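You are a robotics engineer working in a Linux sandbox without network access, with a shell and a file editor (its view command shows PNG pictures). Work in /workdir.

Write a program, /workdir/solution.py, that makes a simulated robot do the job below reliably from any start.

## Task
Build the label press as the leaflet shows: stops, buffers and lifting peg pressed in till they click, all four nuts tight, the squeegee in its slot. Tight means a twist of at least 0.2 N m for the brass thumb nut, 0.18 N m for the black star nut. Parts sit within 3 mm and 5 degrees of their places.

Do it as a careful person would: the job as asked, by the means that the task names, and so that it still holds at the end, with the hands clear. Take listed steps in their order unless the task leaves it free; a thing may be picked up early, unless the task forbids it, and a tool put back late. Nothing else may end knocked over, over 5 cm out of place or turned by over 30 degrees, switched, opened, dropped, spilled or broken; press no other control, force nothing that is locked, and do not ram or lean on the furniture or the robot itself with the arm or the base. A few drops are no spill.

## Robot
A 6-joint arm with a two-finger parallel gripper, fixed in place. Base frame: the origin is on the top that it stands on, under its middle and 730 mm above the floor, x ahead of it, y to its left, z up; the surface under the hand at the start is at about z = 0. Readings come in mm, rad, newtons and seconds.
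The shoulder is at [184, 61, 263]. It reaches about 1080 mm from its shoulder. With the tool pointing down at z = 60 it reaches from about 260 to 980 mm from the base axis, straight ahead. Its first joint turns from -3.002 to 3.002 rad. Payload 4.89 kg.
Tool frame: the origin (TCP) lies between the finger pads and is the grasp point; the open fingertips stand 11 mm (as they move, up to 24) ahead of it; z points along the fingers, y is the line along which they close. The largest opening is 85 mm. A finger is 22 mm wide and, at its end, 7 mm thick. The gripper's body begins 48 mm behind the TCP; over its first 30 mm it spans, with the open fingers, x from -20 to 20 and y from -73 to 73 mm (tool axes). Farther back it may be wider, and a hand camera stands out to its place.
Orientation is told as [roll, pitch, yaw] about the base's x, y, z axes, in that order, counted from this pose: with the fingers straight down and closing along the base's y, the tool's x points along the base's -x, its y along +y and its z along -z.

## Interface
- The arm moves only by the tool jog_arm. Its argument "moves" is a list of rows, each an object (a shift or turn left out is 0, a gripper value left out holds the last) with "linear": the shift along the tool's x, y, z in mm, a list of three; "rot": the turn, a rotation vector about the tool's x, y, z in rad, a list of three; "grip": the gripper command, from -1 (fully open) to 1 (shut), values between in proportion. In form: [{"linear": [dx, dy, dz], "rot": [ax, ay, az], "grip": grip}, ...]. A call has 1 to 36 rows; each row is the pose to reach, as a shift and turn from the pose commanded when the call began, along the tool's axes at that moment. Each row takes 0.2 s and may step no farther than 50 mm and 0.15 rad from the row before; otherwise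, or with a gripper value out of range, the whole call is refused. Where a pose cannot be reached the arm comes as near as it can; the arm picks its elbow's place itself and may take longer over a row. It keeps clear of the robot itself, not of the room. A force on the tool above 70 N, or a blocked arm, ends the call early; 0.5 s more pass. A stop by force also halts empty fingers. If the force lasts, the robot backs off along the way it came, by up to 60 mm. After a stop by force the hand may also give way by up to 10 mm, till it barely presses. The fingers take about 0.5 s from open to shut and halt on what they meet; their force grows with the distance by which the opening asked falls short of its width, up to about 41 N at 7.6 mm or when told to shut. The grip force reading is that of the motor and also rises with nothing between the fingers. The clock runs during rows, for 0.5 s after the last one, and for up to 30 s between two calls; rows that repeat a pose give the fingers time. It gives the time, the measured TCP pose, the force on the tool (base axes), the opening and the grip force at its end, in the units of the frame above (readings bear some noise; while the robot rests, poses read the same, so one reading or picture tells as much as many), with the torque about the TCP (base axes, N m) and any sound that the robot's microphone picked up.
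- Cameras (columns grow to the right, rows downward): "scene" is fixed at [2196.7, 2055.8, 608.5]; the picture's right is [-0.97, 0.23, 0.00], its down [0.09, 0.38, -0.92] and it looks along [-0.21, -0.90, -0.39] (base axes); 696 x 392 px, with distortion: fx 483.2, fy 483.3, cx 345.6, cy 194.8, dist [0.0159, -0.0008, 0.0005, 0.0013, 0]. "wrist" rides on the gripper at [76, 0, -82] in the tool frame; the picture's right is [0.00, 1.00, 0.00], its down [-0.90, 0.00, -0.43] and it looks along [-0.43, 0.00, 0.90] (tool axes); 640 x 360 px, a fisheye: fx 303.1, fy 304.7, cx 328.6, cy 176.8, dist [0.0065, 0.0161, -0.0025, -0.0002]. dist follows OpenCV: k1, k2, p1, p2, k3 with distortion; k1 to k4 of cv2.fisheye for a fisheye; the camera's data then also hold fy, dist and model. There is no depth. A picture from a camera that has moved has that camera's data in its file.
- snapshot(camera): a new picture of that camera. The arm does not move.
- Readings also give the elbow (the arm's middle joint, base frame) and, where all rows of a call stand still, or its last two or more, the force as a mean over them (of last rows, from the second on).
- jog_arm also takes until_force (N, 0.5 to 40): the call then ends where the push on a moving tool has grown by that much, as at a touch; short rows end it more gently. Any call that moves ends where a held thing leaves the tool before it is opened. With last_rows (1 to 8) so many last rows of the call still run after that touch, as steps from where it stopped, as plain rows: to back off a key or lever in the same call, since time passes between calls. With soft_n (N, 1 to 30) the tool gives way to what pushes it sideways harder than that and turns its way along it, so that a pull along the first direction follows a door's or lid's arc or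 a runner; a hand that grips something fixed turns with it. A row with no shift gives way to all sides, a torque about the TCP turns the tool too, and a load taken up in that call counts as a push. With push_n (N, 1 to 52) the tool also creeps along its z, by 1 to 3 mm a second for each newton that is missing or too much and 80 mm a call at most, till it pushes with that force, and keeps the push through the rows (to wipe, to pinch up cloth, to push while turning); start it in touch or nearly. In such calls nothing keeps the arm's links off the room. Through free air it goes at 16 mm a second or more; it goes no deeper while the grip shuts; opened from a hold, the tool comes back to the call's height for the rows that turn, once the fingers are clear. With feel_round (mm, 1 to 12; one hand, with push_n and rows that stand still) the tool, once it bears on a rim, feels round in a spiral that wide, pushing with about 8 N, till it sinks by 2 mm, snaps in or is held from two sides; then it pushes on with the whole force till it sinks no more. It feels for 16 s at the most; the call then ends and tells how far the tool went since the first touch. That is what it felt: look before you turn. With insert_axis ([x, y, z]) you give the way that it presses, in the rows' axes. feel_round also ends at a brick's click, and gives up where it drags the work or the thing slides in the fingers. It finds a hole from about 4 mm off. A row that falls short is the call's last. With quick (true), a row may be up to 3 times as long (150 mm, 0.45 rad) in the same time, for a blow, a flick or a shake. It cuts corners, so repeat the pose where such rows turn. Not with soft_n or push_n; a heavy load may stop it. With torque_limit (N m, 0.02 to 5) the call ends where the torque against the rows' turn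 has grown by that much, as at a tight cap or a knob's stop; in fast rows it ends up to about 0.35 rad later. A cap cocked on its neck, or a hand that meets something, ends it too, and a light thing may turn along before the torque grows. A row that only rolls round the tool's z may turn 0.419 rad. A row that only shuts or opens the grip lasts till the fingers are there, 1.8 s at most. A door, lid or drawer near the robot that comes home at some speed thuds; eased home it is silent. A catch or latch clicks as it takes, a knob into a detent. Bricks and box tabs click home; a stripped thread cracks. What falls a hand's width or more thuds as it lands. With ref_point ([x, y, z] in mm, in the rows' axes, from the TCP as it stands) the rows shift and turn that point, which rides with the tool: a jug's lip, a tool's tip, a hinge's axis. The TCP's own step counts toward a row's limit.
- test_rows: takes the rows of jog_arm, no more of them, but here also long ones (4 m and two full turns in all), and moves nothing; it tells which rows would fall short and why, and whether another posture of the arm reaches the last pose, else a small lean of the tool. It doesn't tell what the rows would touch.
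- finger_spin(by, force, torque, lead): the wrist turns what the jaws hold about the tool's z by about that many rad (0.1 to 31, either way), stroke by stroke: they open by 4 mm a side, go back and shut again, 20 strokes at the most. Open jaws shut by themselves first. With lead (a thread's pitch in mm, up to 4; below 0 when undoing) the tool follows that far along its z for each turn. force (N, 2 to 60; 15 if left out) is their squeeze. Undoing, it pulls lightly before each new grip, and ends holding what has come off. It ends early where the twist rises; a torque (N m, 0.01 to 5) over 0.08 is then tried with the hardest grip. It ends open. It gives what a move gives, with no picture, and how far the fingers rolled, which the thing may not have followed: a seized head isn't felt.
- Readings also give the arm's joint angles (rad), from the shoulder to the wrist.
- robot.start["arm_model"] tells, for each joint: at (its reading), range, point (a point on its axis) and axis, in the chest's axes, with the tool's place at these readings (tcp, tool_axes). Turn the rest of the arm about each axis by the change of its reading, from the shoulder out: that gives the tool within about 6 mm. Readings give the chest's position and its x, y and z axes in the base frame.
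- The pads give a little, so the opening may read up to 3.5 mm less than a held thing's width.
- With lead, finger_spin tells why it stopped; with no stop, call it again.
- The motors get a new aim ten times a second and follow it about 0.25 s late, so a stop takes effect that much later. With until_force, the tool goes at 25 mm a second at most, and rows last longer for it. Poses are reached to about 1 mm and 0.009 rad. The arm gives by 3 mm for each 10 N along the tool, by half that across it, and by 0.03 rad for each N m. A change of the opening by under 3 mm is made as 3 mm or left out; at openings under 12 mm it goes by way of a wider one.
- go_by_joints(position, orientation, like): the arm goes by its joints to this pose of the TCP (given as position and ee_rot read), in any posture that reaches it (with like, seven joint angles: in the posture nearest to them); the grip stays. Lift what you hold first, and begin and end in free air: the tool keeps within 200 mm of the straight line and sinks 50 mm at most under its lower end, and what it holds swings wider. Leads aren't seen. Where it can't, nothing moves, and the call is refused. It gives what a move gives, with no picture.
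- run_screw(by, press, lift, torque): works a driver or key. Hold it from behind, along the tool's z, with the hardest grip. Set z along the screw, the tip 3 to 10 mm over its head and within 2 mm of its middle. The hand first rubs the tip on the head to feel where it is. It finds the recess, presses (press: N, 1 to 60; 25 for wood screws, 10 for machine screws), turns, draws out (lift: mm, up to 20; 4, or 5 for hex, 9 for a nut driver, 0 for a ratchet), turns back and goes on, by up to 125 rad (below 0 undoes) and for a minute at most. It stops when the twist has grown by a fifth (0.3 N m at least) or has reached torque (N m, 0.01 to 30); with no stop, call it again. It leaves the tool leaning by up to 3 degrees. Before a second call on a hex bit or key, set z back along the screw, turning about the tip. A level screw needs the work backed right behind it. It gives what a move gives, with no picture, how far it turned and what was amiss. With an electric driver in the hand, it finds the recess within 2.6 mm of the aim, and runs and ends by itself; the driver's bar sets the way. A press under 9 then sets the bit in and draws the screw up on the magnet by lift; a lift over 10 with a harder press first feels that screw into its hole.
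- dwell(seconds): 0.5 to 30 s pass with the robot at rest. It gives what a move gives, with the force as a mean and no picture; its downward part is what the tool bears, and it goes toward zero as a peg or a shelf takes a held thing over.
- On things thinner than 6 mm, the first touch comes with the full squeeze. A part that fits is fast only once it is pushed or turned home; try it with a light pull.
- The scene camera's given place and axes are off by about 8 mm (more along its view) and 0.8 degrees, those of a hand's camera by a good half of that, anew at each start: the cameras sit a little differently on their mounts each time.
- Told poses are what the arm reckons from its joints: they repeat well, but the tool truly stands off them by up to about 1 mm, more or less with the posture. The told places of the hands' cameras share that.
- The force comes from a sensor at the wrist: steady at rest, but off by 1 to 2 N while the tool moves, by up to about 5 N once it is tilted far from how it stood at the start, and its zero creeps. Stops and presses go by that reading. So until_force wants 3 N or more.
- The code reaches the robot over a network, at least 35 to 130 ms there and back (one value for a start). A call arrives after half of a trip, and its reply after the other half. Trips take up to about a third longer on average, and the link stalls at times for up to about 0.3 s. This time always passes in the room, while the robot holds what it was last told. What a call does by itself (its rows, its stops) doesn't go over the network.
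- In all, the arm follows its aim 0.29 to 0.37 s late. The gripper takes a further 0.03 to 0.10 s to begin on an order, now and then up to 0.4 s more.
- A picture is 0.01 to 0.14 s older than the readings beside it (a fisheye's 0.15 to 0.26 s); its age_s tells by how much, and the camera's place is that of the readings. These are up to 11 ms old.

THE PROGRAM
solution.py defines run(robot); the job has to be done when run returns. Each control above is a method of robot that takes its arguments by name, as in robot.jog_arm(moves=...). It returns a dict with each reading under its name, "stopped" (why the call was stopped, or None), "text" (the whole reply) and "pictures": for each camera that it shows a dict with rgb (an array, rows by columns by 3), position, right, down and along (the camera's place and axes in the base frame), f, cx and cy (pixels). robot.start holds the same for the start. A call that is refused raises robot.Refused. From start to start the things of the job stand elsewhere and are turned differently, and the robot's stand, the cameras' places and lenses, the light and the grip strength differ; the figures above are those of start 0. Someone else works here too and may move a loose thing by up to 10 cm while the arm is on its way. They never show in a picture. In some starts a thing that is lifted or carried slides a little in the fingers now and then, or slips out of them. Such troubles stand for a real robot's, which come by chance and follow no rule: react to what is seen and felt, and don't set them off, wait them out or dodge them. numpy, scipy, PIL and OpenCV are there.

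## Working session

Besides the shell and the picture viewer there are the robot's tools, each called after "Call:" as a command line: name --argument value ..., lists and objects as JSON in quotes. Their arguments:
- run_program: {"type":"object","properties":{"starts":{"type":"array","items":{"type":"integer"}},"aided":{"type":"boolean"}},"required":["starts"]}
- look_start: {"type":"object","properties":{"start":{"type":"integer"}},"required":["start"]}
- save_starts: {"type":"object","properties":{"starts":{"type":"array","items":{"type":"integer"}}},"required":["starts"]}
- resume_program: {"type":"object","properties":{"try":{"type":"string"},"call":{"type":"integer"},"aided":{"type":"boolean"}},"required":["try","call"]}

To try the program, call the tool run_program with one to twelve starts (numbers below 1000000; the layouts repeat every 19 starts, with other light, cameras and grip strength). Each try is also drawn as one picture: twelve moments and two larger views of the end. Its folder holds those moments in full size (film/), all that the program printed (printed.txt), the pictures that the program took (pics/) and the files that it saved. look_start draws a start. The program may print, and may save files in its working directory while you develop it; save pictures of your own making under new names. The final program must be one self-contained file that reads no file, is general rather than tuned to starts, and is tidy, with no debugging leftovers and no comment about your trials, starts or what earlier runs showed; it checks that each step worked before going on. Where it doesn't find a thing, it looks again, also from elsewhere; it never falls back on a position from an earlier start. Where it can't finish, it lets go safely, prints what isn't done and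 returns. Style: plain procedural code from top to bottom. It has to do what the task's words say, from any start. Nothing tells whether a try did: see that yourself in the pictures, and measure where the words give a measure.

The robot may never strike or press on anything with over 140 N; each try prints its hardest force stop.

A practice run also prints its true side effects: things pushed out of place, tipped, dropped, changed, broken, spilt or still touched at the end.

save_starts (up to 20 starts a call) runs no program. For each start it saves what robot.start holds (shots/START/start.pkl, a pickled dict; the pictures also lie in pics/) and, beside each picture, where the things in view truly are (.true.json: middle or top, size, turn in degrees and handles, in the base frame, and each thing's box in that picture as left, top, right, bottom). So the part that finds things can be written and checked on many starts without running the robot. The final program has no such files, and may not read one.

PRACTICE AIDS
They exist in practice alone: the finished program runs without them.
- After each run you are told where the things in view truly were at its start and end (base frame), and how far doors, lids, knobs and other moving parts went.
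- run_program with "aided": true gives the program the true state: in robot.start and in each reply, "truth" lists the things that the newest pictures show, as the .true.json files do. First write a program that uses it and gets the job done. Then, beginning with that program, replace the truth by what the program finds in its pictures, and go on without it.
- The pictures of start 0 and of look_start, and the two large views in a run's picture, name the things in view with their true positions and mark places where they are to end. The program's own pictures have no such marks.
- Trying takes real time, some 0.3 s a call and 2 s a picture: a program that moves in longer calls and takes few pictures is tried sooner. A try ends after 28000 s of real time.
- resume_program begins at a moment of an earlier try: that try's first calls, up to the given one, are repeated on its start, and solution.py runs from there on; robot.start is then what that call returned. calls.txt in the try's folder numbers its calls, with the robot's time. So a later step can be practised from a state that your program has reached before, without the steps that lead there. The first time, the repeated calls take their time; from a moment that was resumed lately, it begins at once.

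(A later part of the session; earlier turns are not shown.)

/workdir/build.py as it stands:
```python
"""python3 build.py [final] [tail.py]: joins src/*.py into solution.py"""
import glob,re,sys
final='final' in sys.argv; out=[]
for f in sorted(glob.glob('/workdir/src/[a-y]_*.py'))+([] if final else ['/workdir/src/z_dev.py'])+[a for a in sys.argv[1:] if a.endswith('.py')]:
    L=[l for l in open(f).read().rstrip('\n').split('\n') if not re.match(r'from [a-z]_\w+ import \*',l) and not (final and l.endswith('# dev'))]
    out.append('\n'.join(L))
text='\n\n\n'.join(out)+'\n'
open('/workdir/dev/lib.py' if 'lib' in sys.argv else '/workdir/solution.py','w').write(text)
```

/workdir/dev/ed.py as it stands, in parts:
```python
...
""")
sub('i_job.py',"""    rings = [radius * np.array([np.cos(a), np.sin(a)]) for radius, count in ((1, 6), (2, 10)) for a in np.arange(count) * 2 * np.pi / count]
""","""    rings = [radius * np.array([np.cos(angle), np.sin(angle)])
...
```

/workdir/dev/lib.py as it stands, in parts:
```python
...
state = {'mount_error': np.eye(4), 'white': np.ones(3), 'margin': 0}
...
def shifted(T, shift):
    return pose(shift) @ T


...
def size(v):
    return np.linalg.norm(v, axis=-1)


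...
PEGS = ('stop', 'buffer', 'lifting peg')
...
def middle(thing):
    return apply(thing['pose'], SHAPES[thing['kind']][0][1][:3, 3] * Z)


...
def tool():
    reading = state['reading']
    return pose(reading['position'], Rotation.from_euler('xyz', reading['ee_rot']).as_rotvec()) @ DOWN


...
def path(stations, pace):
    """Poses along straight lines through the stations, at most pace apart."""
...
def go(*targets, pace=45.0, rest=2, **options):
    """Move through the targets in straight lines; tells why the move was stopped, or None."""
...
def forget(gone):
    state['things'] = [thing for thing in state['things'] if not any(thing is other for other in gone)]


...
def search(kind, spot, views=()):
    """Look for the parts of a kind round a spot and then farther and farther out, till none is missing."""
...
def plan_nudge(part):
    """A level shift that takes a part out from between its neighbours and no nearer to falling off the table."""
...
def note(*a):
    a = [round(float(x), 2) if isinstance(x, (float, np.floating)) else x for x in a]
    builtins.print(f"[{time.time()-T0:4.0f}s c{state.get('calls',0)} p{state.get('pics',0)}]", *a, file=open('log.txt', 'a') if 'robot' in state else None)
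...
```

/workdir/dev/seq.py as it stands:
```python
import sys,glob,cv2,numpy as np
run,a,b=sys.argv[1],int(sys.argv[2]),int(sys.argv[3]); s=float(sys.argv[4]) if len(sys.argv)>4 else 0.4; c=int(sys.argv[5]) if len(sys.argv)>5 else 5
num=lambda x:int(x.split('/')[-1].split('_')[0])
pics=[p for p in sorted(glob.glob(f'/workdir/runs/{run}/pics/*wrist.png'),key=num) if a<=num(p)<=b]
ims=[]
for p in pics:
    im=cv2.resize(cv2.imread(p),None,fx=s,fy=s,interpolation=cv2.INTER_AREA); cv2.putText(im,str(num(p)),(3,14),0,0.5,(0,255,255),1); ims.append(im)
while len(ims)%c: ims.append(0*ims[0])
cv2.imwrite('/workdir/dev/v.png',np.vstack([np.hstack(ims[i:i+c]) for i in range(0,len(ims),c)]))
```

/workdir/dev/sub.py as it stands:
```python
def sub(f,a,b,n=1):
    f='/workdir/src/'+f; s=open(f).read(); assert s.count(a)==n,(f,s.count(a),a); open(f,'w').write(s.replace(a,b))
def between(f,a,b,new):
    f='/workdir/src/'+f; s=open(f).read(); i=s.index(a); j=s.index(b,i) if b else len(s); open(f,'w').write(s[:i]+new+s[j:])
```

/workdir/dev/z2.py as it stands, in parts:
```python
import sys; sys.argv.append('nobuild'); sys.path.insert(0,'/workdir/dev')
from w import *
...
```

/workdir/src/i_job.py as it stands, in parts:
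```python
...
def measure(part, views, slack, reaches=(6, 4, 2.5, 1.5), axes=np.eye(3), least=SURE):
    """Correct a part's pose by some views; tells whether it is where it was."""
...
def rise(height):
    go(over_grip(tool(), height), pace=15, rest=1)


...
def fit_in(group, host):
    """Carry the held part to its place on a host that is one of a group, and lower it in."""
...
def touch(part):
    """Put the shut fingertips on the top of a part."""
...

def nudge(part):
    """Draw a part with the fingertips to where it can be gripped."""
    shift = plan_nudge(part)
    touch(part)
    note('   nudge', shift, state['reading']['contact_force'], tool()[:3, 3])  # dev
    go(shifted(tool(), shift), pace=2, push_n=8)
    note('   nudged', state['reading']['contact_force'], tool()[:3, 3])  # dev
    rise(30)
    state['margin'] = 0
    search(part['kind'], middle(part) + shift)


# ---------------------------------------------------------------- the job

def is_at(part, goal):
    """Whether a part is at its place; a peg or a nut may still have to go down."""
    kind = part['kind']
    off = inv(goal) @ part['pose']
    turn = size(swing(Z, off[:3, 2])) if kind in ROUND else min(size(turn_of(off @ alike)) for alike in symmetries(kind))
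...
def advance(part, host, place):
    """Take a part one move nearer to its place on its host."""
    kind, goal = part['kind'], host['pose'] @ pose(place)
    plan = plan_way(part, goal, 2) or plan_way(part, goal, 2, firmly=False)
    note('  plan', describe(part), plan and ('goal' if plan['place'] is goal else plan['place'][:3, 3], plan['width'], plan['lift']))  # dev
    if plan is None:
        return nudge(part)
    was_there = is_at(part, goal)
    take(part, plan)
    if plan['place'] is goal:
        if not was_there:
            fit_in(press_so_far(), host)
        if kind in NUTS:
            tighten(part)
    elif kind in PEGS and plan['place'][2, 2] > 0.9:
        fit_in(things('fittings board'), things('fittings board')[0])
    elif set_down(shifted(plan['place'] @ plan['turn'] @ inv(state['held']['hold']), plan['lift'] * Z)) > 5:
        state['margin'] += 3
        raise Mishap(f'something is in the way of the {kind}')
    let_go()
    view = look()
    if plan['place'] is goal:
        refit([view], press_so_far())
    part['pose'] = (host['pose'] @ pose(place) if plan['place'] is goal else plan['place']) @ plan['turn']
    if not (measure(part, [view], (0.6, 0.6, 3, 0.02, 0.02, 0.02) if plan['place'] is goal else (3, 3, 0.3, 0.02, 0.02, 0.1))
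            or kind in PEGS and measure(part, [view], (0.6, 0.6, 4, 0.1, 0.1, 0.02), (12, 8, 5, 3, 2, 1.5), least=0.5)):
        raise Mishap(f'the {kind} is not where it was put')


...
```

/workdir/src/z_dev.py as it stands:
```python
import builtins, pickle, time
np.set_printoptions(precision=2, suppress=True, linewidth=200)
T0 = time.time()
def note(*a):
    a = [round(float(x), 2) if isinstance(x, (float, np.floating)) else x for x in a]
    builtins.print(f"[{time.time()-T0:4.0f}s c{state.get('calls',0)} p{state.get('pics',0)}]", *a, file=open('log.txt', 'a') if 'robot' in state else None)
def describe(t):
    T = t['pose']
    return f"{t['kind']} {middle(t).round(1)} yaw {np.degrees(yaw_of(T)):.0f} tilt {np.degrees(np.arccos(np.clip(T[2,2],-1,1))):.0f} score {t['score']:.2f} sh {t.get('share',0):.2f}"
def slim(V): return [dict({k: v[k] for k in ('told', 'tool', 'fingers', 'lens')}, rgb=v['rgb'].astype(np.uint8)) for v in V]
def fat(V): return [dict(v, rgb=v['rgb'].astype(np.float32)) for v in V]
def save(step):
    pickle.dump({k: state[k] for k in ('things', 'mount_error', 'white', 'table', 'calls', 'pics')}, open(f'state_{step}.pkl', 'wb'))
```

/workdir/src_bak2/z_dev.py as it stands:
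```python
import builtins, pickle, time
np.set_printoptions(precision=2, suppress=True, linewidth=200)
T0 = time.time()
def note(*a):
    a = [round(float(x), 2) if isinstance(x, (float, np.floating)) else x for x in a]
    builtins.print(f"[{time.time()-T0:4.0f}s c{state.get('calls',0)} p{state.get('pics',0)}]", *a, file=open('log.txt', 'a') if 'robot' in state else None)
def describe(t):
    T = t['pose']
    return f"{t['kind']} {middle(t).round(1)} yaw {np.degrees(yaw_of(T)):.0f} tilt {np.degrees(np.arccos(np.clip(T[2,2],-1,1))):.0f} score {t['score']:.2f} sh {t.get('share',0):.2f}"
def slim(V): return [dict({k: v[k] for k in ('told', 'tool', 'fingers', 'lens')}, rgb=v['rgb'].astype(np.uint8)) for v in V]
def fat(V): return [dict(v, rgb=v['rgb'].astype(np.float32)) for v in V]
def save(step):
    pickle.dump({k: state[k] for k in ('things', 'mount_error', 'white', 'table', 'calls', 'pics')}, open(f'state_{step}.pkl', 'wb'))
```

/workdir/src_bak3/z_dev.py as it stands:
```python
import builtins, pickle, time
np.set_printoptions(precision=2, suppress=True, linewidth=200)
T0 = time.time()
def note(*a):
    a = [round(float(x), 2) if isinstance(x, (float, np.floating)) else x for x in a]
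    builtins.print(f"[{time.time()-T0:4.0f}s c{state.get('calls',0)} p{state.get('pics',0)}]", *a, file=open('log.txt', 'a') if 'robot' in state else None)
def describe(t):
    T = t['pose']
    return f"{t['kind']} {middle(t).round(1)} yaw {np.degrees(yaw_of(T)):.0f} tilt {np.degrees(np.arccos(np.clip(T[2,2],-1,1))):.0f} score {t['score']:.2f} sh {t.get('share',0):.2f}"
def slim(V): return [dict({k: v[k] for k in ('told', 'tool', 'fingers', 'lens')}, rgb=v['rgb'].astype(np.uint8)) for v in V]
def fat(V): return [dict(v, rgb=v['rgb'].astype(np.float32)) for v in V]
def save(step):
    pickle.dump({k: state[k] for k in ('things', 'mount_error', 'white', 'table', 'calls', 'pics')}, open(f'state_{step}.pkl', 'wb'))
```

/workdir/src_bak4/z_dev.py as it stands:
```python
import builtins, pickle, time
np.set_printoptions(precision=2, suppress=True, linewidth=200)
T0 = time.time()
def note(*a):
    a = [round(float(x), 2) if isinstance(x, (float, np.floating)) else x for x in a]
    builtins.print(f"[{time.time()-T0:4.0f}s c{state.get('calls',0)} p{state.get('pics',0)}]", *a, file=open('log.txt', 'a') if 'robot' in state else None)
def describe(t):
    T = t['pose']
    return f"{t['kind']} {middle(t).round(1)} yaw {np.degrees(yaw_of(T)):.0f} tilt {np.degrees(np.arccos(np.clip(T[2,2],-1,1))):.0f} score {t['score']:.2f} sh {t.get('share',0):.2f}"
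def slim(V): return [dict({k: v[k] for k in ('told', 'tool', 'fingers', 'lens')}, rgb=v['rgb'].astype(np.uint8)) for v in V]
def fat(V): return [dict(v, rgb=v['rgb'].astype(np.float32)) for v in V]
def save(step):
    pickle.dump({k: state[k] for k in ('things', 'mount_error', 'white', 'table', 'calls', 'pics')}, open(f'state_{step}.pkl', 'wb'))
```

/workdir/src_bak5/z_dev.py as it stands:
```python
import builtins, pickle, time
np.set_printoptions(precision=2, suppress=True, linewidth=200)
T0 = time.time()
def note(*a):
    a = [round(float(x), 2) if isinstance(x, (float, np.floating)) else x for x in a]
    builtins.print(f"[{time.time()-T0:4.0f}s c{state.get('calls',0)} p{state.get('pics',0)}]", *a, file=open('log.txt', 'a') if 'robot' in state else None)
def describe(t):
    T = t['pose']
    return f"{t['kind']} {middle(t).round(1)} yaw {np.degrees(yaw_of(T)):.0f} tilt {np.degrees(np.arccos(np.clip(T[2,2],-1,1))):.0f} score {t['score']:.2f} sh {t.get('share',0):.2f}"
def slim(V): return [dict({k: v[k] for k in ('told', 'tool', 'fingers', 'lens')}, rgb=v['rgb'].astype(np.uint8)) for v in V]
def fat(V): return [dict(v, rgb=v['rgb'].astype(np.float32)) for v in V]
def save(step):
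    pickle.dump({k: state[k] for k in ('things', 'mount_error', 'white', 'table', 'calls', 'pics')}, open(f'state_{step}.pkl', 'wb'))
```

```bash
cd /workdir; python3 - <<'E'
import sys
sys.path.insert(0,'/workdir/dev')
from sub import *
between('i_job.py','def nudge(part):','# ---------------------------------------------------------------- the job','''def nudge(part):
    """Draw a part with the fingertips, for as long as they stay on it, to where it can be gripped."""
    shift = plan_nudge(part)
    touch(part)
    start, count = tool()[:3, 3], int(np.ceil(size(shift) / 12))
    note('   nudge', shift, state['reading']['contact_force'], tool()[:3, 3])  # dev
    for _ in range(count):
        if go(shifted(tool(), shift / count), pace=2, rest=0, push_n=8) or tool()[2, 3] < start[2] - 4:
            break
    note('   nudged', state['reading']['contact_force'], tool()[:3, 3])  # dev
    spot = middle(part) + tool()[:3, 3] - start
    rise(30)
    state['margin'] = 0
    forget([part])
    search(part['kind'], spot)


''')
sub('i_job.py',"""    if not (measure(part, [view], (0.6, 0.6, 3, 0.02, 0.02, 0.02) if plan['place'] is goal else (3, 3, 0.3, 0.02, 0.02, 0.1))
            or kind in PEGS and measure(part, [view], (0.6, 0.6, 4, 0.1, 0.1, 0.02), (12, 8, 5, 3, 2, 1.5), least=0.5)):
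""","""    if not (measure(part, [view], (0.6, 0.6, 3, 0.02, 0.02, 0.02) if plan['place'] is goal else (3, 3, 0.3, 0.02, 0.02, 0.1))
            or is_in_hole and measure(part, [view], (0.6, 0.6, 4, 0.1, 0.1, 0.02), (12, 8, 5, 3, 2, 1.5), least=0.5)):
""")
sub('i_job.py',"""    was_there = is_at(part, goal)
""","""    was_there, is_in_hole = is_at(part, goal), kind in PEGS and plan['place'][2, 2] > 0.9
""")
sub('i_job.py',"""    elif kind in PEGS and plan['place'][2, 2] > 0.9:
        fit_in(""","""    elif is_in_hole:
        fit_in(""")
E
cat dev/sub.py; sed -n '/^def nudge/,/^def recover/p' src/i_job.py; grep -l "nudge" runs/0[345]*/log.txt | tr '\n' ' '
```

```text
def sub(f,a,b,n=1):
    f='/workdir/src/'+f; s=open(f).read(); assert s.count(a)==n,(f,s.count(a),a); open(f,'w').write(s.replace(a,b))
def between(f,a,b,new):
    f='/workdir/src/'+f; s=open(f).read(); i=s.index(a); j=s.index(b,i) if b else len(s); open(f,'w').write(s[:i]+new+s[j:])
def nudge(part):
    """Draw a part with the fingertips, for as long as they stay on it, to where it can be gripped."""
    shift = plan_nudge(part)
    touch(part)
    start, count = tool()[:3, 3], int(np.ceil(size(shift) / 12))
    note('   nudge', shift, state['reading']['contact_force'], tool()[:3, 3])  # dev
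    for _ in range(count):
        if go(shifted(tool(), shift / count), pace=2, rest=0, push_n=8) or tool()[2, 3] < start[2] - 4:
            break
    note('   nudged', state['reading']['contact_force'], tool()[:3, 3])  # dev
    spot = middle(part) + tool()[:3, 3] - start
    rise(30)
    state['margin'] = 0
    forget([part])
    search(part['kind'], spot)


# ---------------------------------------------------------------- the job

def is_at(part, goal):
    """Whether a part is at its place; a peg or a nut may still have to go down."""
    kind = part['kind']
    off = inv(goal) @ part['pose']
    turn = size(swing(Z, off[:3, 2])) if kind in ROUND else min(size(turn_of(off @ alike)) for alike in symmetries(kind))
    shift = off[:3, 3] if kind in ROUND else apply(inv(goal), middle(part)) - middle({'kind': kind, 'pose': np.eye(4)})
    return size(shift[:2]) < 2.8 and -4 < shift[2] < (9 if kind in ROUND else 4) and turn < (0.2 if kind in ROUND else 0.08)


def advance(part, host, place):
    """Take a part one move nearer to its place on its host."""
    kind, goal = part['kind'], host['pose'] @ pose(place)
    plan = plan_way(part, goal, 2) or plan_way(part, goal, 2, firmly=False)
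    note('  plan', describe(part), plan and ('goal' if plan['place'] is goal else plan['place'][:3, 3], plan['width'], plan['lift']))  # dev
    if plan is None:
        return nudge(part)
    was_there, is_in_hole = is_at(part, goal), kind in PEGS and plan['place'][2, 2] > 0.9
    take(part, plan)
    if plan['place'] is goal:
        if not was_there:
            fit_in(press_so_far(), host)
        if kind in NUTS:
            tighten(part)
    elif is_in_hole:
        fit_in(things('fittings board'), things('fittings board')[0])
    elif set_down(shifted(plan['place'] @ plan['turn'] @ inv(state['held']['hold']), plan['lift'] * Z)) > 5:
        state['margin'] += 3
        raise Mishap(f'something is in the way of the {kind}')
    let_go()
    view = look()
    if plan['place'] is goal:
        refit([view], press_so_far())
    part['pose'] = (host['pose'] @ pose(place) if plan['place'] is goal else plan['place']) @ plan['turn']
    if not (measure(part, [view], (0.6, 0.6, 3, 0.02, 0.02, 0.02) if plan['place'] is goal else (3, 3, 0.3, 0.02, 0.02, 0.1))
            or is_in_hole and measure(part, [view], (0.6, 0.6, 4, 0.1, 0.1, 0.02), (12, 8, 5, 3, 2, 1.5), least=0.5)):
        raise Mishap(f'the {kind} is not where it was put')


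def recover(part, attempt):
runs/032_start57/log.txt runs/032_start61/log.txt runs/032_start62/log.txt runs/033_start68/log.txt runs/033_start69/log.txt runs/036_start76/log.txt runs/039_start76/log.txt runs/039_start81/log.txt runs/040_start88/log.txt runs/041_start90/log.txt runs/042_start95/log.txt runs/042_start99/log.txt runs/048_start100/log.txt runs/048_start107/log.txt runs/049_start116/log.txt runs/049_start195/log.txt runs/050_start104/log.txt runs/050_start114/log.txt runs/058_start133/log.txt 
```

```bash
cd /workdir; grep -h -A1 " nudge " runs/0[345]*/log.txt | cut -c1-150 | head -60; python3 dev/seq.py 060_start210 60 330 0.33 7
```

```text
[ 528s c246 p54]    nudge [-8.42 20.33  0.  ] [0.4, -1.1, 0.9] [ 534.6 -125.9   50.4]
[ 536s c247 p54]    nudged [-1.1, -0.4, 7.6] [ 526.7 -105.7   49.7]
--
[1520s c467 p97]    nudge [ 12.02 -12.02   0.  ] [-0.6, 0.8, 2.8] [ 620.6 -730.9   36.3]
[1523s c468 p97]    nudged [-2.4, 2.0, 7.6] [ 634.  -743.    31.3]
--
[1500s c457 p89]    nudge [15.71  6.51  0.  ] [0.4, 0.0, 0.9] [ 624.  -734.5   33.8]
[1503s c458 p89]    nudged [-2.9, 1.1, 8.6] [ 638.6 -730.5   33.8]
--
[1761s c463 p93]    nudge [12.  0.  0.] [-1.1, -1.5, 0.2] [ 272.3 -229.    48.5]
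[1764s c464 p93]    nudged [-0.2, -3.5, 10.1] [ 284.1 -230.    47.2]
--
[1778s c474 p95]    nudge [11.09  4.59  0.  ] [-1.2, -1.0, -0.4] [ 282.  -229.    49.6]
[1781s c475 p95]    nudged [-0.5, -2.4, 8.4] [ 292.3 -225.6   49.5]
--
[1954s c591 p149]    nudge [ -0. -22.   0.] [-0.4, -0.3, 1.9] [ 355.4 -296.6   74.5]
[1971s c592 p149]    nudged [-1.5, 4.0, 7.1] [ 355.  -317.7   74.1]
--
[1700s c542 p95]    nudge [12.02 12.02  0.  ] [-0.8, -0.5, 1.7] [ 624.8 -750.    34.2]
[1704s c543 p95]    nudged [-1.9, -3.2, 8.1] [ 635.7 -741.6   34.1]
--
[ 557s c303 p76]    nudge [-8.42 20.33  0.  ] [-0.5, 0.1, 0.7] [ 534.1 -127.8   50.4]
[ 564s c304 p76]    nudged [-0.4, 0.5, 6.4] [ 526.8 -107.2   49.1]
--
[ 672s c251 p50]    nudge [-8.42 20.33  0.  ] [-0.4, 0.1, 1.6] [ 535.4 -126.5   50.6]
[ 682s c252 p50]    nudged [-0.6, 0.1, 5.6] [ 527.2 -106.8   50.3]
--
[1907s c491 p94]    nudge [12.  0.  0.] [0.0, -0.2, 1.9] [ 624.3 -599.1   31.8]
[1910s c492 p94]    nudged [-3.0, -0.9, 7.1] [ 636.8 -600.4   31.7]
--
[2094s c508 p99]    nudge [22.  0.  0.] [-0.3, 0.6, 0.6] [ 608.3 -739.8   41.9]
[2097s c509 p99]    nudged [-3.0, 1.6, 6.7] [ 632.1 -740.8   34.2]
--
[1841s c534 p101]    nudge [12.  0.  0.] [0.1, -1.0, 0.8] [ 623.9 -749.7   33.7]
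[1844s c535 p101]    nudged [-2.9, -2.1, 7.9] [ 635.2 -751.9   33.6]
--
[1758s c418 p81]    nudge [17.  0.  0.] [-0.1, 0.8, 0.8] [ 613.8 -740.5   34. ]
[1762s c419 p81]    nudged [-3.2, 0.8, 8.1] [ 631.8 -741.5   34. ]
--
[ 824s c288 p58]    nudge [-8.42 20.33  0.  ] [-0.3, -0.9, -0.2] [ 535.2 -126.4   50.5]
[ 834s c289 p58]    nudged [-0.2, -1.4, 8.7] [ 527.4 -106.3   51.2]
--
[ 851s c299 p60]    nudge [ 0. 17.  0.] [-0.1, -0.4, -0.1] [ 527.5 -123.    50.5]
[ 859s c300 p60]    nudged [-1.5, 0.6, 7.1] [ 527.4 -105.5   49.9]
--
[ 876s c310 p62]    nudge [12.  0.  0.] [-0.5, -1.7, 1.0] [ 527.2 -116.1   54.4]
[ 882s c311 p62]    nudged [-1.4, -3.1, 7.6] [ 539.2 -117.2   53.2]
--
[ 898s c321 p64]    nudge [-8.42 20.33  0.  ] [-0.6, -0.4, 0.0] [ 534.  -121.6   50.7]
[ 908s c322 p64]    nudged [-0.1, -0.8, 7.7] [ 525.7 -101.1   47.9]
--
[ 923s c332 p66]    nudge [-6.51 15.71  0.  ] [-0.4, -0.5, 0.2] [ 531.4 -116.5   54.1]
[ 931s c333 p66]    nudged [0.7, -1.0, 8.5] [ 525.2 -100.3   56. ]
--
[1861s c500 p101]    nudge [11.09 -4.59  0.  ] [0.4, 0.3, -0.1] [ 620.4 -731.2   43. ]
[1864s c501 p101]    nudged [-2.0, 2.1, 7.1] [ 636.4 -735.3   25.5]
--
[2005s c515 p112]    nudge [ 0. 12.  0.] [0.9, -0.1, -0.3] [ 608.2 -739.1   40.7]
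[2008s c516 p112]    nudged [-1.5, -4.7, 7.8] [ 610.5 -729.1   34. ]
--
```

View /workdir/dev/v.png

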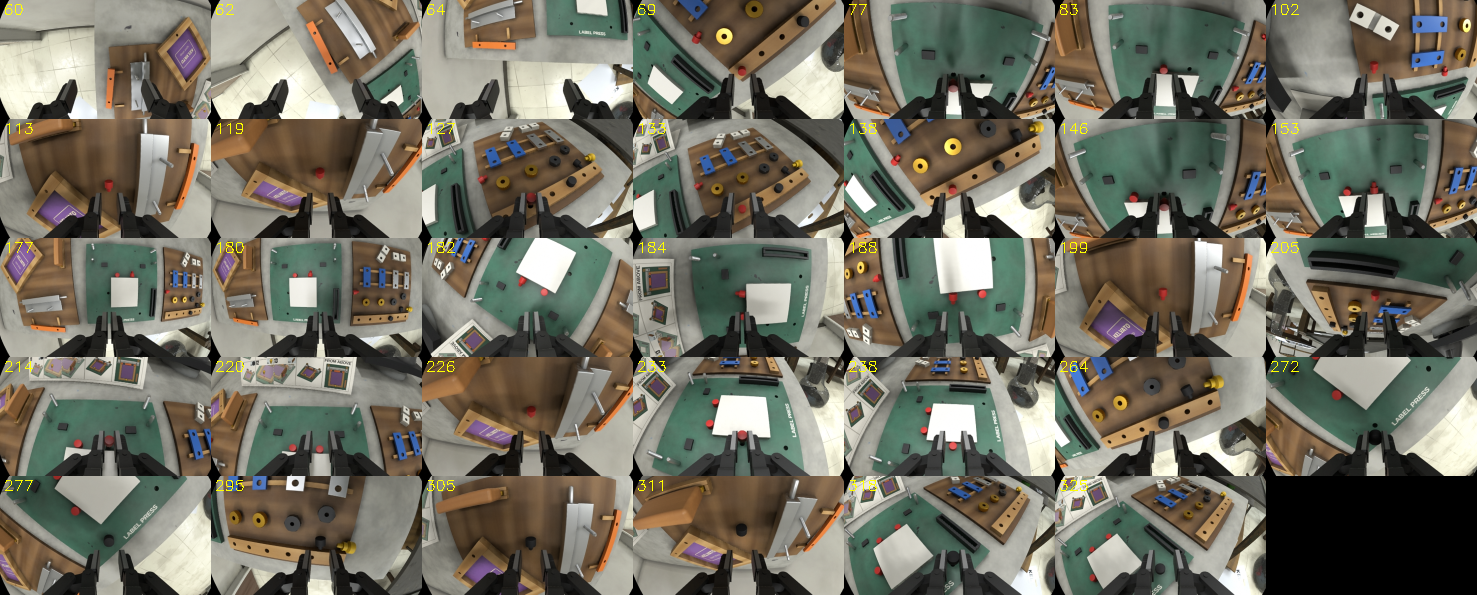

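```bash
cd /workdir; ls runs/060_start209/pics | grep wrist.png | cut -d_ -f1 | sort -n | sed -n 27,62p | tr '\n' ' '; python3 - <<'E'
import cv2,numpy as np,glob
ims=[]
def add(run,n,box,s):
    im=cv2.imread(f'/workdir/runs/{run}/pics/{n:03d}_wrist.png'); x,y=box
    im=cv2.resize(im[y-60:y+60,x-80:x+80],None,fx=s,fy=s,interpolation=cv2.INTER_CUBIC); cv2.putText(im,str(n),(3,14),0,0.5,(0,255,255),1); ims.append(im)
for n,b in ((138,(330,240)),(146,(330,250)),(153,(320,220)),(177,(380,120)),(182,(330,140)),(188,(340,170))): add('060_start210',n,b,1.6)
cv2.imwrite('/workdir/dev/v2.png',np.hstack(ims))
E
python3 dev/seq.py 060_start209 66 260 0.33 7;  sed -n 128,165p runs/060_start210/calls.txt | awk '{printf "%s:%s%s ", $1,$2,($4=="snapshot"?"P":"")}'
```

```text
064 069 081 087 096 101 107 115 120 139 150 156 164 169 174 182 188 212 214 216 218 235 246 252 259 264 290 297 302 326 328 332 340 345 364 371 128:294.2 129:295.9 130:297.6 131:297.6P 132:299.0 133:299.9 134:300.9 135:302.6 136:304.4 137:305.6 138:306.9 139:308.1 140:309.4 141:310.6 142:311.9 143:313.1 144:314.4 145:315.7 146:316.9 147:318.2 148:319.5 149:320.4 150:322.1 151:323.4 152:324.2 153:326.3 154:326.4P 155:328.3 156:328.3P 157:333.8 158:333.8P 159:336.7 160:336.8P 161:340.6 162:344.0 163:345.4 164:345.5P 165:347.2 
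```

View /workdir/dev/v2.png

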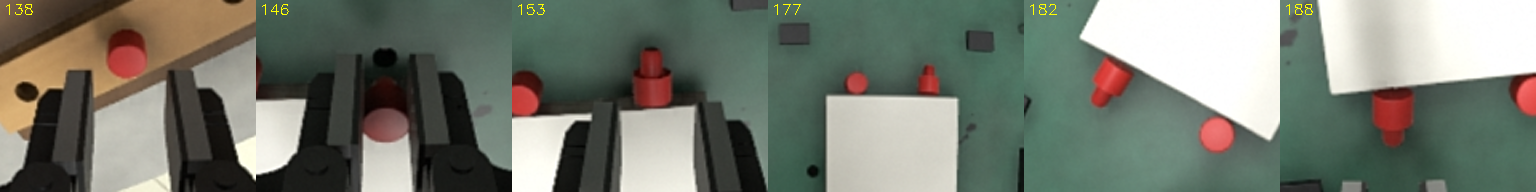

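View /workdir/dev/v.png

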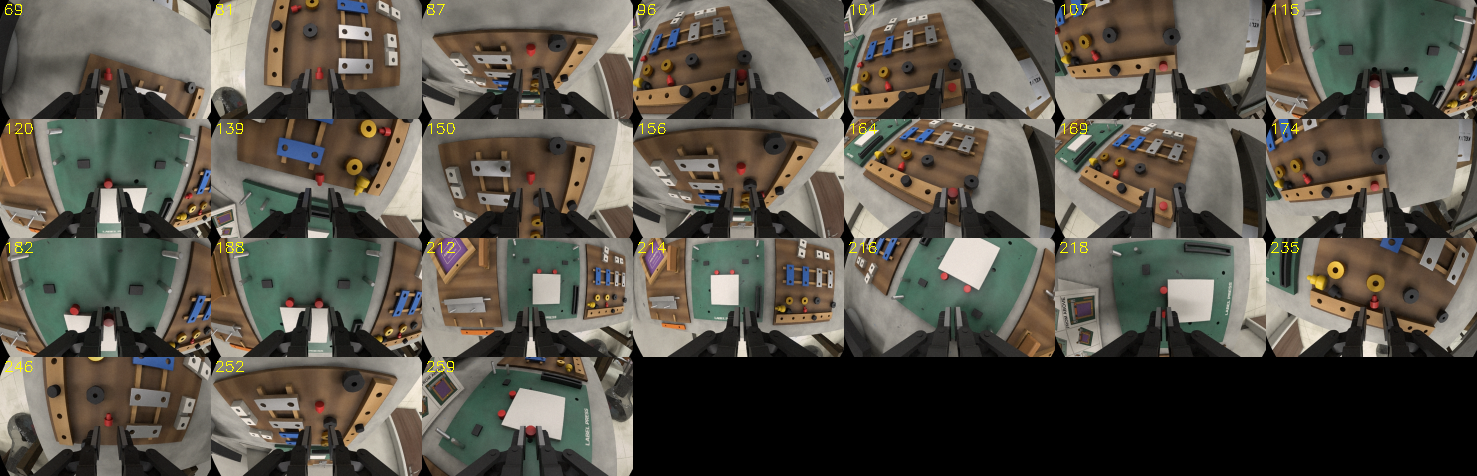

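```bash
cd /workdir; python3 build.py; python3 -c "import solution"
```

```text
(no output)
```

Call:
run_program --starts '[214,221,228,213,218,230]'

```text
start 214: the program ran to its end; ended at 1599 s after 585 calls; force stops 1, the hardest at 70 N; side effects: none; picture: runs/062_start214/film.png
truly, at the start (base frame, mm): press base middle [442.0, -439.0, 26.0], turned 90.0 degrees; blue shim middle [417.0, -229.0, 19.0], turned 90.0 degrees; white bearing block middle [323.0, -238.0, 16.0], turned -68.0 degrees; keeper plate middle [417.0, -109.0, 21.0], turned 90.0 degrees; blue shim middle [417.0, -169.0, 19.0], turned 90.0 degrees; white bearing block middle [314.0, -56.0, 16.0], turned 0.0 degrees; keeper plate middle [417.0, -49.0, 21.0], turned 90.0 degrees; hinge bar middle [531.0, -749.0, 31.0], turned -98.0 degrees; label screen middle [313.0, -847.0, 18.0], turned 154.0 degrees; orange clamp strip middle [614.0, -739.0, 9.0], turned -91.0 degrees; small squeegee middle [358.0, -671.0, 38.0], turned 89.0 degrees; red lay stop middle [478.0, -266.0, 16.0], turned 110.0 degrees; black buffer middle [354.0, -89.0, 18.0], turned 0.0 degrees; black buffer middle [334.0, -160.0, 18.0], turned 0.0 degrees; brass thumb nut middle [500.0, -229.0, 17.0], turned 90.0 degrees; brass thumb nut middle [500.0, -169.0, 17.0], turned 90.0 degrees
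truly, at the end (base frame, mm): press base middle [441.0, -438.0, 26.0], turned 89.0 degrees; white bearing block middle [347.0, -336.0, 26.0], turned -90.0 degrees; keeper plate middle [347.0, -336.0, 37.0], turned 90.0 degrees; blue shim middle [347.0, -337.0, 16.0], turned 91.0 degrees; white bearing block middle [346.0, -538.0, 26.0], turned -91.0 degrees; keeper plate middle [345.0, -538.0, 37.0], turned 90.0 degrees; hinge bar middle [364.0, -437.0, 41.0], turned 90.0 degrees; label screen middle [461.0, -437.0, 36.0], turned 90.0 degrees; orange clamp strip middle [377.0, -437.0, 49.0], turned -90.0 degrees; small squeegee middle [507.0, -331.0, 43.0], turned 89.0 degrees; brass thumb nut middle [325.0, -336.0, 49.0], turned 60.0 degrees; black star nut middle [377.0, -482.0, 61.0], turned 59.0 degrees; black star nut middle [378.0, -392.0, 61.0], turned -82.0 degrees; yellow lifting peg middle [545.0, -438.0, 52.0], turned 58.0 degrees; press leaflet middle [158.0, -383.0, 133.0], turned 81.0 degrees; fittings board middle [443.0, -141.0, 10.0], turned 90.0 degrees
truly, parts that move: white proof box left lid wing turns from 90 (shut) to 0 (open) degrees: 0 at the start, 0 to 0 on the way, 0 at the end; white proof box lid flap turns from 90 (shut) to 0 (open) degrees: 0 at the start, 0 to 0 on the way, 0 at the end; white proof box lid turns from 90 (shut) to 0 (open) degrees: 0 at the start, 0 to 0 on the way, 0 at the end
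The press is built.

start 221: the program ran to its end; ended at 1727 s after 639 calls; force stops 0; side effects: none; picture: runs/062_start221/film.png
truly, at the start (base frame, mm): press base middle [442.0, -439.0, 26.0], turned 90.0 degrees; blue shim middle [417.0, -229.0, 20.0], turned 90.0 degrees; white bearing block middle [320.0, -155.0, 16.0], turned -73.0 degrees; keeper plate middle [417.0, -109.0, 21.0], turned 90.0 degrees; blue shim middle [417.0, -169.0, 20.0], turned 90.0 degrees; white bearing block middle [329.0, -12.0, 16.0], turned -107.0 degrees; keeper plate middle [417.0, -49.0, 21.0], turned 90.0 degrees; hinge bar middle [548.0, -786.0, 31.0], turned 97.0 degrees; label screen middle [375.0, -816.0, 18.0], turned 97.0 degrees; orange clamp strip middle [624.0, -756.0, 4.0], turned -80.0 degrees; small squeegee middle [392.0, -653.0, 38.0], turned -91.0 degrees; red lay stop middle [526.0, -166.0, 16.0], turned -152.0 degrees; red lay stop middle [562.0, -205.0, 22.0], turned 90.0 degrees; red lay stop middle [428.0, -269.0, 16.0], turned -33.0 degrees; black buffer middle [483.0, -176.0, 18.0], turned -149.0 degrees; black buffer middle [538.0, -70.0, 18.0], turned -16.0 degrees
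truly, at the end (base frame, mm): press base middle [442.0, -438.0, 26.0], turned 89.0 degrees; white bearing block middle [346.0, -538.0, 26.0], turned -90.0 degrees; keeper plate middle [347.0, -336.0, 38.0], turned 89.0 degrees; blue shim middle [347.0, -335.0, 17.0], turned 90.0 degrees; white bearing block middle [348.0, -335.0, 26.0], turned -91.0 degrees; keeper plate middle [346.0, -537.0, 38.0], turned 89.0 degrees; hinge bar middle [365.0, -437.0, 41.0], turned 89.0 degrees; label screen middle [462.0, -438.0, 36.0], turned 90.0 degrees; orange clamp strip middle [378.0, -437.0, 49.0], turned -91.0 degrees; small squeegee middle [507.0, -332.0, 43.0], turned -91.0 degrees; brass thumb nut middle [326.0, -335.0, 50.0], turned 55.0 degrees; black star nut middle [379.0, -392.0, 61.0], turned 119.0 degrees; black star nut middle [378.0, -482.0, 61.0], turned -18.0 degrees; yellow lifting peg middle [546.0, -437.0, 52.0], turned 169.0 degrees; press leaflet middle [106.0, -370.0, 133.0], turned 85.0 degrees; fittings board middle [441.0, -139.0, 11.0], turned 90.0 degrees
truly, parts that move: white proof box left lid wing turns from 90 (shut) to 0 (open) degrees: 0 at the start, 0 to 0 on the way, 0 at the end
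The press is built.

start 228: the program ran to its end; ended at 1634 s after 620 calls; force stops 0; side effects: none; picture: runs/062_start228/film.png
truly, at the start (base frame, mm): press base middle [441.0, -339.0, 26.0], turned 90.0 degrees; blue shim middle [416.0, -129.0, 20.0], turned 90.0 degrees; white bearing block middle [319.0, -79.0, 16.0], turned 77.0 degrees; keeper plate middle [416.0, -9.0, 21.0], turned 90.0 degrees; blue shim middle [416.0, -69.0, 20.0], turned 90.0 degrees; white bearing block middle [329.0, 16.0, 16.0], turned -180.0 degrees; keeper plate middle [416.0, 51.0, 21.0], turned 90.0 degrees; hinge bar middle [522.0, -627.0, 31.0], turned 93.0 degrees; label screen middle [316.0, -693.0, 18.0], turned 129.0 degrees; orange clamp strip middle [631.0, -597.0, 4.0], turned 95.0 degrees; small squeegee middle [354.0, -532.0, 38.0], turned 93.0 degrees; red lay stop middle [333.0, 71.0, 16.0], turned 12.0 degrees; red lay stop middle [456.0, -167.0, 16.0], turned 20.0 degrees; red lay stop middle [530.0, -59.0, 16.0], turned -65.0 degrees; black buffer middle [561.0, -17.0, 23.0], turned 90.0 degrees; black buffer middle [536.0, -122.0, 18.0], turned 165.0 degrees
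truly, at the end (base frame, mm): press base middle [441.0, -337.0, 26.0], turned 89.0 degrees; blue shim middle [345.0, -438.0, 16.0], turned 89.0 degrees; white bearing block middle [347.0, -235.0, 26.0], turned 90.0 degrees; keeper plate middle [347.0, -236.0, 38.0], turned 89.0 degrees; blue shim middle [348.0, -235.0, 16.0], turned 89.0 degrees; white bearing block middle [345.0, -438.0, 26.0], turned 90.0 degrees; keeper plate middle [345.0, -437.0, 38.0], turned 90.0 degrees; hinge bar middle [363.0, -337.0, 41.0], turned 90.0 degrees; label screen middle [461.0, -338.0, 36.0], turned 90.0 degrees; orange clamp strip middle [377.0, -338.0, 49.0], turned 90.0 degrees; small squeegee middle [507.0, -231.0, 43.0], turned 90.0 degrees; brass thumb nut middle [325.0, -235.0, 50.0], turned 66.0 degrees; brass thumb nut middle [323.0, -437.0, 50.0], turned 52.0 degrees; black star nut middle [377.0, -382.0, 61.0], turned -4.0 degrees; black star nut middle [377.0, -292.0, 61.0], turned -48.0 degrees; yellow lifting peg middle [544.0, -338.0, 52.0], turned 0.0 degrees
truly, parts that move: white proof box left side turns from 90 (shut) to 0 (open) degrees: 0 at the start, 0 to 0 on the way, 0 at the end; white proof box left lid wing turns from 90 (shut) to 0 (open) degrees: 0 at the start, 0 to 0 on the way, 0 at the end; white proof box back wall turns from 90 (shut) to 0 (open) degrees: -0 at the start, -0 to -0 on the way, -0 at the end; white proof box inner wall turns from 90 (shut) to 0 (open) degrees: -0 at the start, -0 to -0 on the way, -0 at the end; white proof box front wall turns from 90 (shut) to 0 (open) degrees: -0 at the start, -0 to -0 on the way, -0 at the end; white proof box lid flap turns from 90 (shut) to 0 (open) degrees: 0 at the start, 0 to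 0 on the way, 0 at the end
strip: the hand was stopped as it rose
The press is built.

start 213: the program ran to its end; ended at 1731 s after 618 calls; force stops 0; side effects: none; picture: runs/062_start213/film.png
truly, at the start (base frame, mm): press base middle [442.0, -439.0, 26.0], turned 90.0 degrees; blue shim middle [417.0, -229.0, 20.0], turned 90.0 degrees; white bearing block middle [330.0, -194.0, 16.0], turned 180.0 degrees; keeper plate middle [417.0, -109.0, 21.0], turned 90.0 degrees; blue shim middle [417.0, -169.0, 20.0], turned 90.0 degrees; white bearing block middle [330.0, -84.0, 16.0], turned 180.0 degrees; keeper plate middle [417.0, -49.0, 21.0], turned 90.0 degrees; hinge bar middle [539.0, -860.0, 31.0], turned 83.0 degrees; label screen middle [361.0, -849.0, 18.0], turned 109.0 degrees; orange clamp strip middle [626.0, -730.0, 11.0], turned -105.0 degrees; small squeegee middle [371.0, -656.0, 38.0], turned 88.0 degrees; red lay stop middle [493.0, -199.0, 16.0], turned -61.0 degrees; red lay stop middle [475.0, -160.0, 16.0], turned 105.0 degrees; red lay stop middle [341.0, -263.0, 16.0], turned 170.0 degrees; black buffer middle [524.0, -72.0, 18.0], turned 164.0 degrees; black buffer middle [562.0, -73.0, 23.0], turned 90.0 degrees
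truly, at the end (base frame, mm): press base middle [442.0, -438.0, 26.0], turned 89.0 degrees; blue shim middle [346.0, -537.0, 16.0], turned 89.0 degrees; white bearing block middle [346.0, -537.0, 26.0], turned -91.0 degrees; keeper plate middle [348.0, -336.0, 38.0], turned 89.0 degrees; white bearing block middle [349.0, -335.0, 26.0], turned -91.0 degrees; keeper plate middle [347.0, -537.0, 38.0], turned 90.0 degrees; hinge bar middle [365.0, -437.0, 41.0], turned 89.0 degrees; label screen middle [463.0, -438.0, 36.0], turned 89.0 degrees; orange clamp strip middle [378.0, -437.0, 49.0], turned -90.0 degrees; small squeegee middle [508.0, -332.0, 43.0], turned 89.0 degrees; brass thumb nut middle [324.0, -537.0, 49.0], turned 90.0 degrees; brass thumb nut middle [326.0, -335.0, 50.0], turned 160.0 degrees; black star nut middle [378.0, -482.0, 61.0], turned 46.0 degrees; black star nut middle [379.0, -392.0, 61.0], turned 30.0 degrees; yellow lifting peg middle [547.0, -439.0, 52.0], turned 64.0 degrees; fittings board middle [442.0, -139.0, 11.0], turned 90.0 degrees
truly, parts that move: white proof box left lid wing turns from 90 (shut) to 0 (open) degrees: 0 at the start, 0 to 0 on the way, 0 at the end; white proof box lid turns from 90 (shut) to 0 (open) degrees: 0 at the start, 0 to 0 on the way, 0 at the end; white proof box lid flap turns from 90 (shut) to 0 (open) degrees: 0 at the start, 0 to 0 on the way, 0 at the end
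stop: the stop is not where it was
strip: there is no free way
The press is built.

start 218: the program ran to its end; ended at 1840 s after 664 calls; force stops 0; side effects: none; picture: runs/062_start218/film.png
truly, at the start (base frame, mm): press base middle [391.0, -439.0, 26.0], turned 90.0 degrees; blue shim middle [365.0, -231.0, 20.0], turned 94.0 degrees; white bearing block middle [276.0, -203.0, 16.0], turned -176.0 degrees; keeper plate middle [356.0, -111.0, 21.0], turned 94.0 degrees; blue shim middle [360.0, -171.0, 20.0], turned 94.0 degrees; white bearing block middle [251.0, -124.0, 16.0], turned 99.0 degrees; keeper plate middle [351.0, -51.0, 21.0], turned 95.0 degrees; hinge bar middle [464.0, -784.0, 31.0], turned 81.0 degrees; label screen middle [264.0, -852.0, 18.0], turned -155.0 degrees; orange clamp strip middle [554.0, -743.0, 21.0], turned 98.0 degrees; small squeegee middle [320.0, -655.0, 38.0], turned 81.0 degrees; red lay stop middle [511.0, -239.0, 22.0], turned 94.0 degrees; red lay stop middle [276.0, -269.0, 16.0], turned -134.0 degrees; red lay stop middle [464.0, -109.0, 16.0], turned -165.0 degrees; black buffer middle [501.0, -108.0, 23.0], turned 94.0 degrees; black buffer middle [408.0, -6.0, 18.0], turned 151.0 degrees
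truly, at the end (base frame, mm): press base middle [391.0, -437.0, 26.0], turned 89.0 degrees; blue shim middle [294.0, -537.0, 17.0], turned 89.0 degrees; white bearing block middle [295.0, -538.0, 26.0], turned 90.0 degrees; keeper plate middle [297.0, -336.0, 38.0], turned 90.0 degrees; white bearing block middle [297.0, -336.0, 26.0], turned 90.0 degrees; keeper plate middle [294.0, -537.0, 38.0], turned 89.0 degrees; hinge bar middle [314.0, -435.0, 41.0], turned 90.0 degrees; label screen middle [410.0, -436.0, 36.0], turned 90.0 degrees; orange clamp strip middle [327.0, -436.0, 49.0], turned 90.0 degrees; small squeegee middle [457.0, -330.0, 43.0], turned 89.0 degrees; brass thumb nut middle [273.0, -537.0, 50.0], turned 72.0 degrees; brass thumb nut middle [275.0, -335.0, 50.0], turned 59.0 degrees; black star nut middle [327.0, -481.0, 61.0], turned 64.0 degrees; black star nut middle [327.0, -391.0, 61.0], turned 116.0 degrees; yellow lifting peg middle [494.0, -436.0, 52.0], turned 61.0 degrees; fittings board middle [385.0, -139.0, 11.0], turned 95.0 degrees
truly, parts that move: white proof box left lid wing turns from 90 (shut) to 0 (open) degrees: 0 at the start, 0 to 0 on the way, 0 at the end; white proof box lid flap turns from 90 (shut) to 0 (open) degrees: 0 at the start, 0 to 0 on the way, 0 at the end; white proof box left side turns from 90 (shut) to 0 (open) degrees: 0 at the start, 0 to 0 on the way, 0 at the end; white proof box lid turns from 90 (shut) to 0 (open) degrees: 0 at the start, 0 to 0 on the way, 0 at the end
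stop: the stop is not where it was
stop: the stop is not where it was put
stop: the fingers did not get down beside the stop
stop: the fingers did not get down beside the stop
The press is built.

start 230: the program ran to its end; ended at 1621 s after 567 calls; force stops 1, the hardest at 70 N; side effects: none; picture: runs/062_start230/film.png
truly, at the start (base frame, mm): press base middle [467.0, -426.0, 26.0], turned -91.0 degrees; blue shim middle [417.0, -229.0, 20.0], turned 90.0 degrees; white bearing block middle [330.0, -194.0, 16.0], turned -180.0 degrees; keeper plate middle [417.0, -109.0, 21.0], turned 90.0 degrees; blue shim middle [417.0, -169.0, 20.0], turned 90.0 degrees; white bearing block middle [324.0, -107.0, 16.0], turned -67.0 degrees; keeper plate middle [417.0, -49.0, 21.0], turned 90.0 degrees; hinge bar middle [523.0, -728.0, 31.0], turned 91.0 degrees; label screen middle [346.0, -860.0, 18.0], turned -41.0 degrees; orange clamp strip middle [590.0, -727.0, 21.0], turned 91.0 degrees; small squeegee middle [387.0, -700.0, 38.0], turned -102.0 degrees; red lay stop middle [399.0, -265.0, 16.0], turned 172.0 degrees; red lay stop middle [531.0, -101.0, 16.0], turned 47.0 degrees; red lay stop middle [343.0, -247.0, 16.0], turned -163.0 degrees; black buffer middle [563.0, -160.0, 23.0], turned -65.0 degrees; black buffer middle [491.0, -109.0, 18.0], turned 70.0 degrees
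truly, at the end (base frame, mm): press base middle [466.0, -425.0, 26.0], turned -91.0 degrees; white bearing block middle [562.0, -326.0, 26.0], turned -91.0 degrees; keeper plate middle [560.0, -527.0, 38.0], turned 89.0 degrees; blue shim middle [560.0, -527.0, 17.0], turned 89.0 degrees; white bearing block middle [560.0, -527.0, 26.0], turned -91.0 degrees; keeper plate middle [562.0, -326.0, 38.0], turned 89.0 degrees; hinge bar middle [544.0, -425.0, 41.0], turned -91.0 degrees; label screen middle [446.0, -425.0, 36.0], turned -90.0 degrees; orange clamp strip middle [530.0, -425.0, 49.0], turned -90.0 degrees; small squeegee middle [399.0, -532.0, 43.0], turned -91.0 degrees; brass thumb nut middle [582.0, -528.0, 50.0], turned 100.0 degrees; brass thumb nut middle [585.0, -326.0, 50.0], turned 77.0 degrees; black star nut middle [531.0, -380.0, 61.0], turned -118.0 degrees; yellow lifting peg middle [362.0, -426.0, 52.0], turned 37.0 degrees; screen board middle [440.0, -729.0, 12.0], turned 91.0 degrees; press leaflet middle [132.0, -389.0, 133.0], turned 91.0 degrees
truly, parts that move: white proof box left back ear turns from 90 (shut) to 0 (open) degrees: 0 at the start, 0 to 0 on the way, 0 at the end; white proof box left lid wing turns from 90 (shut) to 0 (open) degrees: 0 at the start, 0 to 0 on the way, 0 at the end; white proof box lid flap turns from 90 (shut) to 0 (open) degrees: 0 at the start, 0 to 0 on the way, 0 at the end
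stop: the stop is not where it was put
stop: the stop is not where it was put
The press is built.
```

```bash
cd /workdir; for s in 214 221 228 213 218 230; do echo == $s; grep -A4 " nudge " runs/062_start$s/log.txt | grep -v "measure\|refit" | cut -c1-170; grep -B4 -A2 "70 N\|above 70\|force of" runs/062_start$s/log.txt | cut -c1-190 | head -12; done; grep -h " stopped " runs/062*/log.txt | cut -c20-90 | sed 's/[-0-9.]\+/N/g' | sort | uniq -c | sort -rn | head
```

```text
== 214
[1849s c447 p85]    nudge [ 0. 12.  0.] [0.6, 0.6, 1.3] [ 608.9 -739.2   41.4]
[1851s c448 p85]    nudged [-0.8, -1.8, 4.0] [ 610.7 -728.5   34.9]
[1864s c455 p87]    search strip [ 616.43 -728.56] 120.66 ['strip [ 620.8 -737.9    4. ] yaw -0 tilt 0 score 0.94 sh 1.00']
[1864s c455 p87]   plan strip [ 620.8 -737.9    4. ] yaw -0 tilt 0 score 0.94 sh 1.00 None
[1873s c459 p87]    stopped jog_arm stopped in row 6: the force on the tool changed by as much as was asked; the commanded pose now lies on the row's line, as far along a
[1873s c459 p87]    nudge [ 0. 80.  0.] [0.3, -0.7, 1.4] [ 620.8 -732.1   33.7]
[1891s c466 p87]    nudged [1.3, -3.9, 9.5] [ 620.9 -656.    33.7]
[1899s c472 p89]    search strip [ 620.94 -661.84] 120.66 ['strip [ 620.5 -661.7    4. ] yaw -0 tilt 0 score 0.96 sh 1.00']
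[1899s c472 p89]   plan strip [ 620.5 -661.7    4. ] yaw -0 tilt 0 score 0.96 sh 1.00 ('goal', np.float64(20.0), np.float64(-0.0))
[ 715s c197 p45]     press [0. 0. 0.] [ 473.  -498.8   50.3] False
[ 717s c198 p45]     press [-0.4 -0.4  3.2] [ 473.1 -498.3   50.1] False
[ 718s c199 p45]     press [-1.8  0.2  7.3] [ 473.  -499.1   50. ] False
[ 720s c200 p45]     press [-0.4  0.   9.5] [ 472.6 -499.4   49.8] False
[ 722s c201 p45]    stopped jog_arm stopped in row 3: the force on the tool passed its limit at 70 N (the readings are from after the stop); the commanded pose is now the measured one [472.6
[ 724s c203 p45] STEP 3 ('buffer', 'base', (104, -60, 14.0))
[ 726s c203 p45]   plan buffer [ 338.8 -160.1   18. ] yaw -180 tilt 90 score 0.89 sh 0.95 ('goal', np.float64(18.0), np.float64(1.0606597661972046))
== 221
[1795s c509 p103]    nudge [ 0. 80.  0.] [0.3, -0.2, 1.4] [ 624.2 -748.6   32.7]
[1813s c516 p103]    nudged [0.3, -4.5, 11.1] [ 624.  -673.5   32.8]
[1822s c522 p105]    search strip [ 623.72 -679.32] 120.66 ['strip [ 623.4 -676.9    4. ] yaw 10 tilt 0 score 0.99 sh 0.99']
[1822s c522 p105]   plan strip [ 623.4 -676.9    4. ] yaw 10 tilt 0 score 0.99 sh 0.99 ('goal', np.float64(20.0), np.float64(-0.0))
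== 228
[ 599s c258 p50]    nudge [-13.39  32.34   0.  ] [0.8, -0.4, 1.6] [ 534.9 -126.9   50.6]
[ 610s c261 p50]    nudged [0.8, -1.5, 1.0] [521.5 -94.9  40.6]
[ 616s c267 p52]    search buffer [521.43 -94.94] 54.0 ['star nut [499.3  -9.   20. ] yaw -0 tilt 0 score 0.86 sh 0.91', 'star nut [516.1  88.1  20. ] yaw -0 tilt 0 score
[ 617s c267 p52]   plan buffer [ 532.  -118.8   19.5] yaw -116 tilt 54 score 0.55 sh 0.76 ('goal', np.float64(18.0), np.float64(4.36430025100708))
--
[1665s c500 p94]    nudge [ 0. 80.  0.] [0.6, -1.1, 0.4] [ 626.  -597.6   32.3]
[1685s c507 p94]    nudged [0.7, -4.1, 9.6] [ 625.9 -519.9   32.2]
[1694s c513 p96]    search strip [ 625.56 -519.46] 120.66 ['strip [ 625.4 -518.3    4. ] yaw 3 tilt 0 score 0.99 sh 0.99']
[1694s c513 p96]   plan strip [ 625.4 -518.3    4. ] yaw 3 tilt 0 score 0.99 sh 0.99 ('goal', np.float64(20.0), np.float64(-0.0))
== 213
== 218
== 230
[ 270s c98 p31]     press [-2.1  4.7 37.3] [ 501.6 -405.    49.2] False
[ 272s c99 p31]     press [-3.2  3.5 42.5] [ 501.6 -404.9   49.2] False
[ 274s c100 p31]     press [-1.6  1.2 46.6] [ 501.6 -404.7   49.1] False
[ 276s c101 p31]     press [-2.7  2.6 52. ] [ 501.7 -404.7   49.1] False
[ 278s c102 p31]    stopped jog_arm stopped in row 5: the force on the tool passed its limit at 70 N (the readings are from after the stop); the commanded pose is now the measured one [501.8
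[ 279s c103 p31] STEP 1 ('stop', 'base', (-28, 25, 14.0))
[ 282s c103 p31]   plan stop [ 394.5 -264.1   15.9] yaw 6 tilt 90 score 0.68 sh 0.74 (array([ 480.  , -212.  ,   15.85]), np.float64(19.7), np.float64(-0.0))
     65  stopped jog_arm stopped in row N: the force on the tool changed by as 
     22   stopped jog_arm stopped in row N: the force on the tool changed by as
     13   stopped finger_spin the twist at the wrist rose to the torque asked f
     11  stopped finger_spin the twist at the wrist rose to the torque asked fo
      8  stopped jog_arm stopped in row N: the force on the tool changed by as
      7 stopped jog_arm stopped in row N: the force on the tool changed by as m
      2  stopped jog_arm stopped in row N: the force on the tool passed its lim
      1 MISHAP the hand was stopped as it rose
      1  stopped jog_arm stopped in row N: the held thing left the tool; the co
      1  stopped jog_arm stopped in row N: it sank and bears again, or is held 
```

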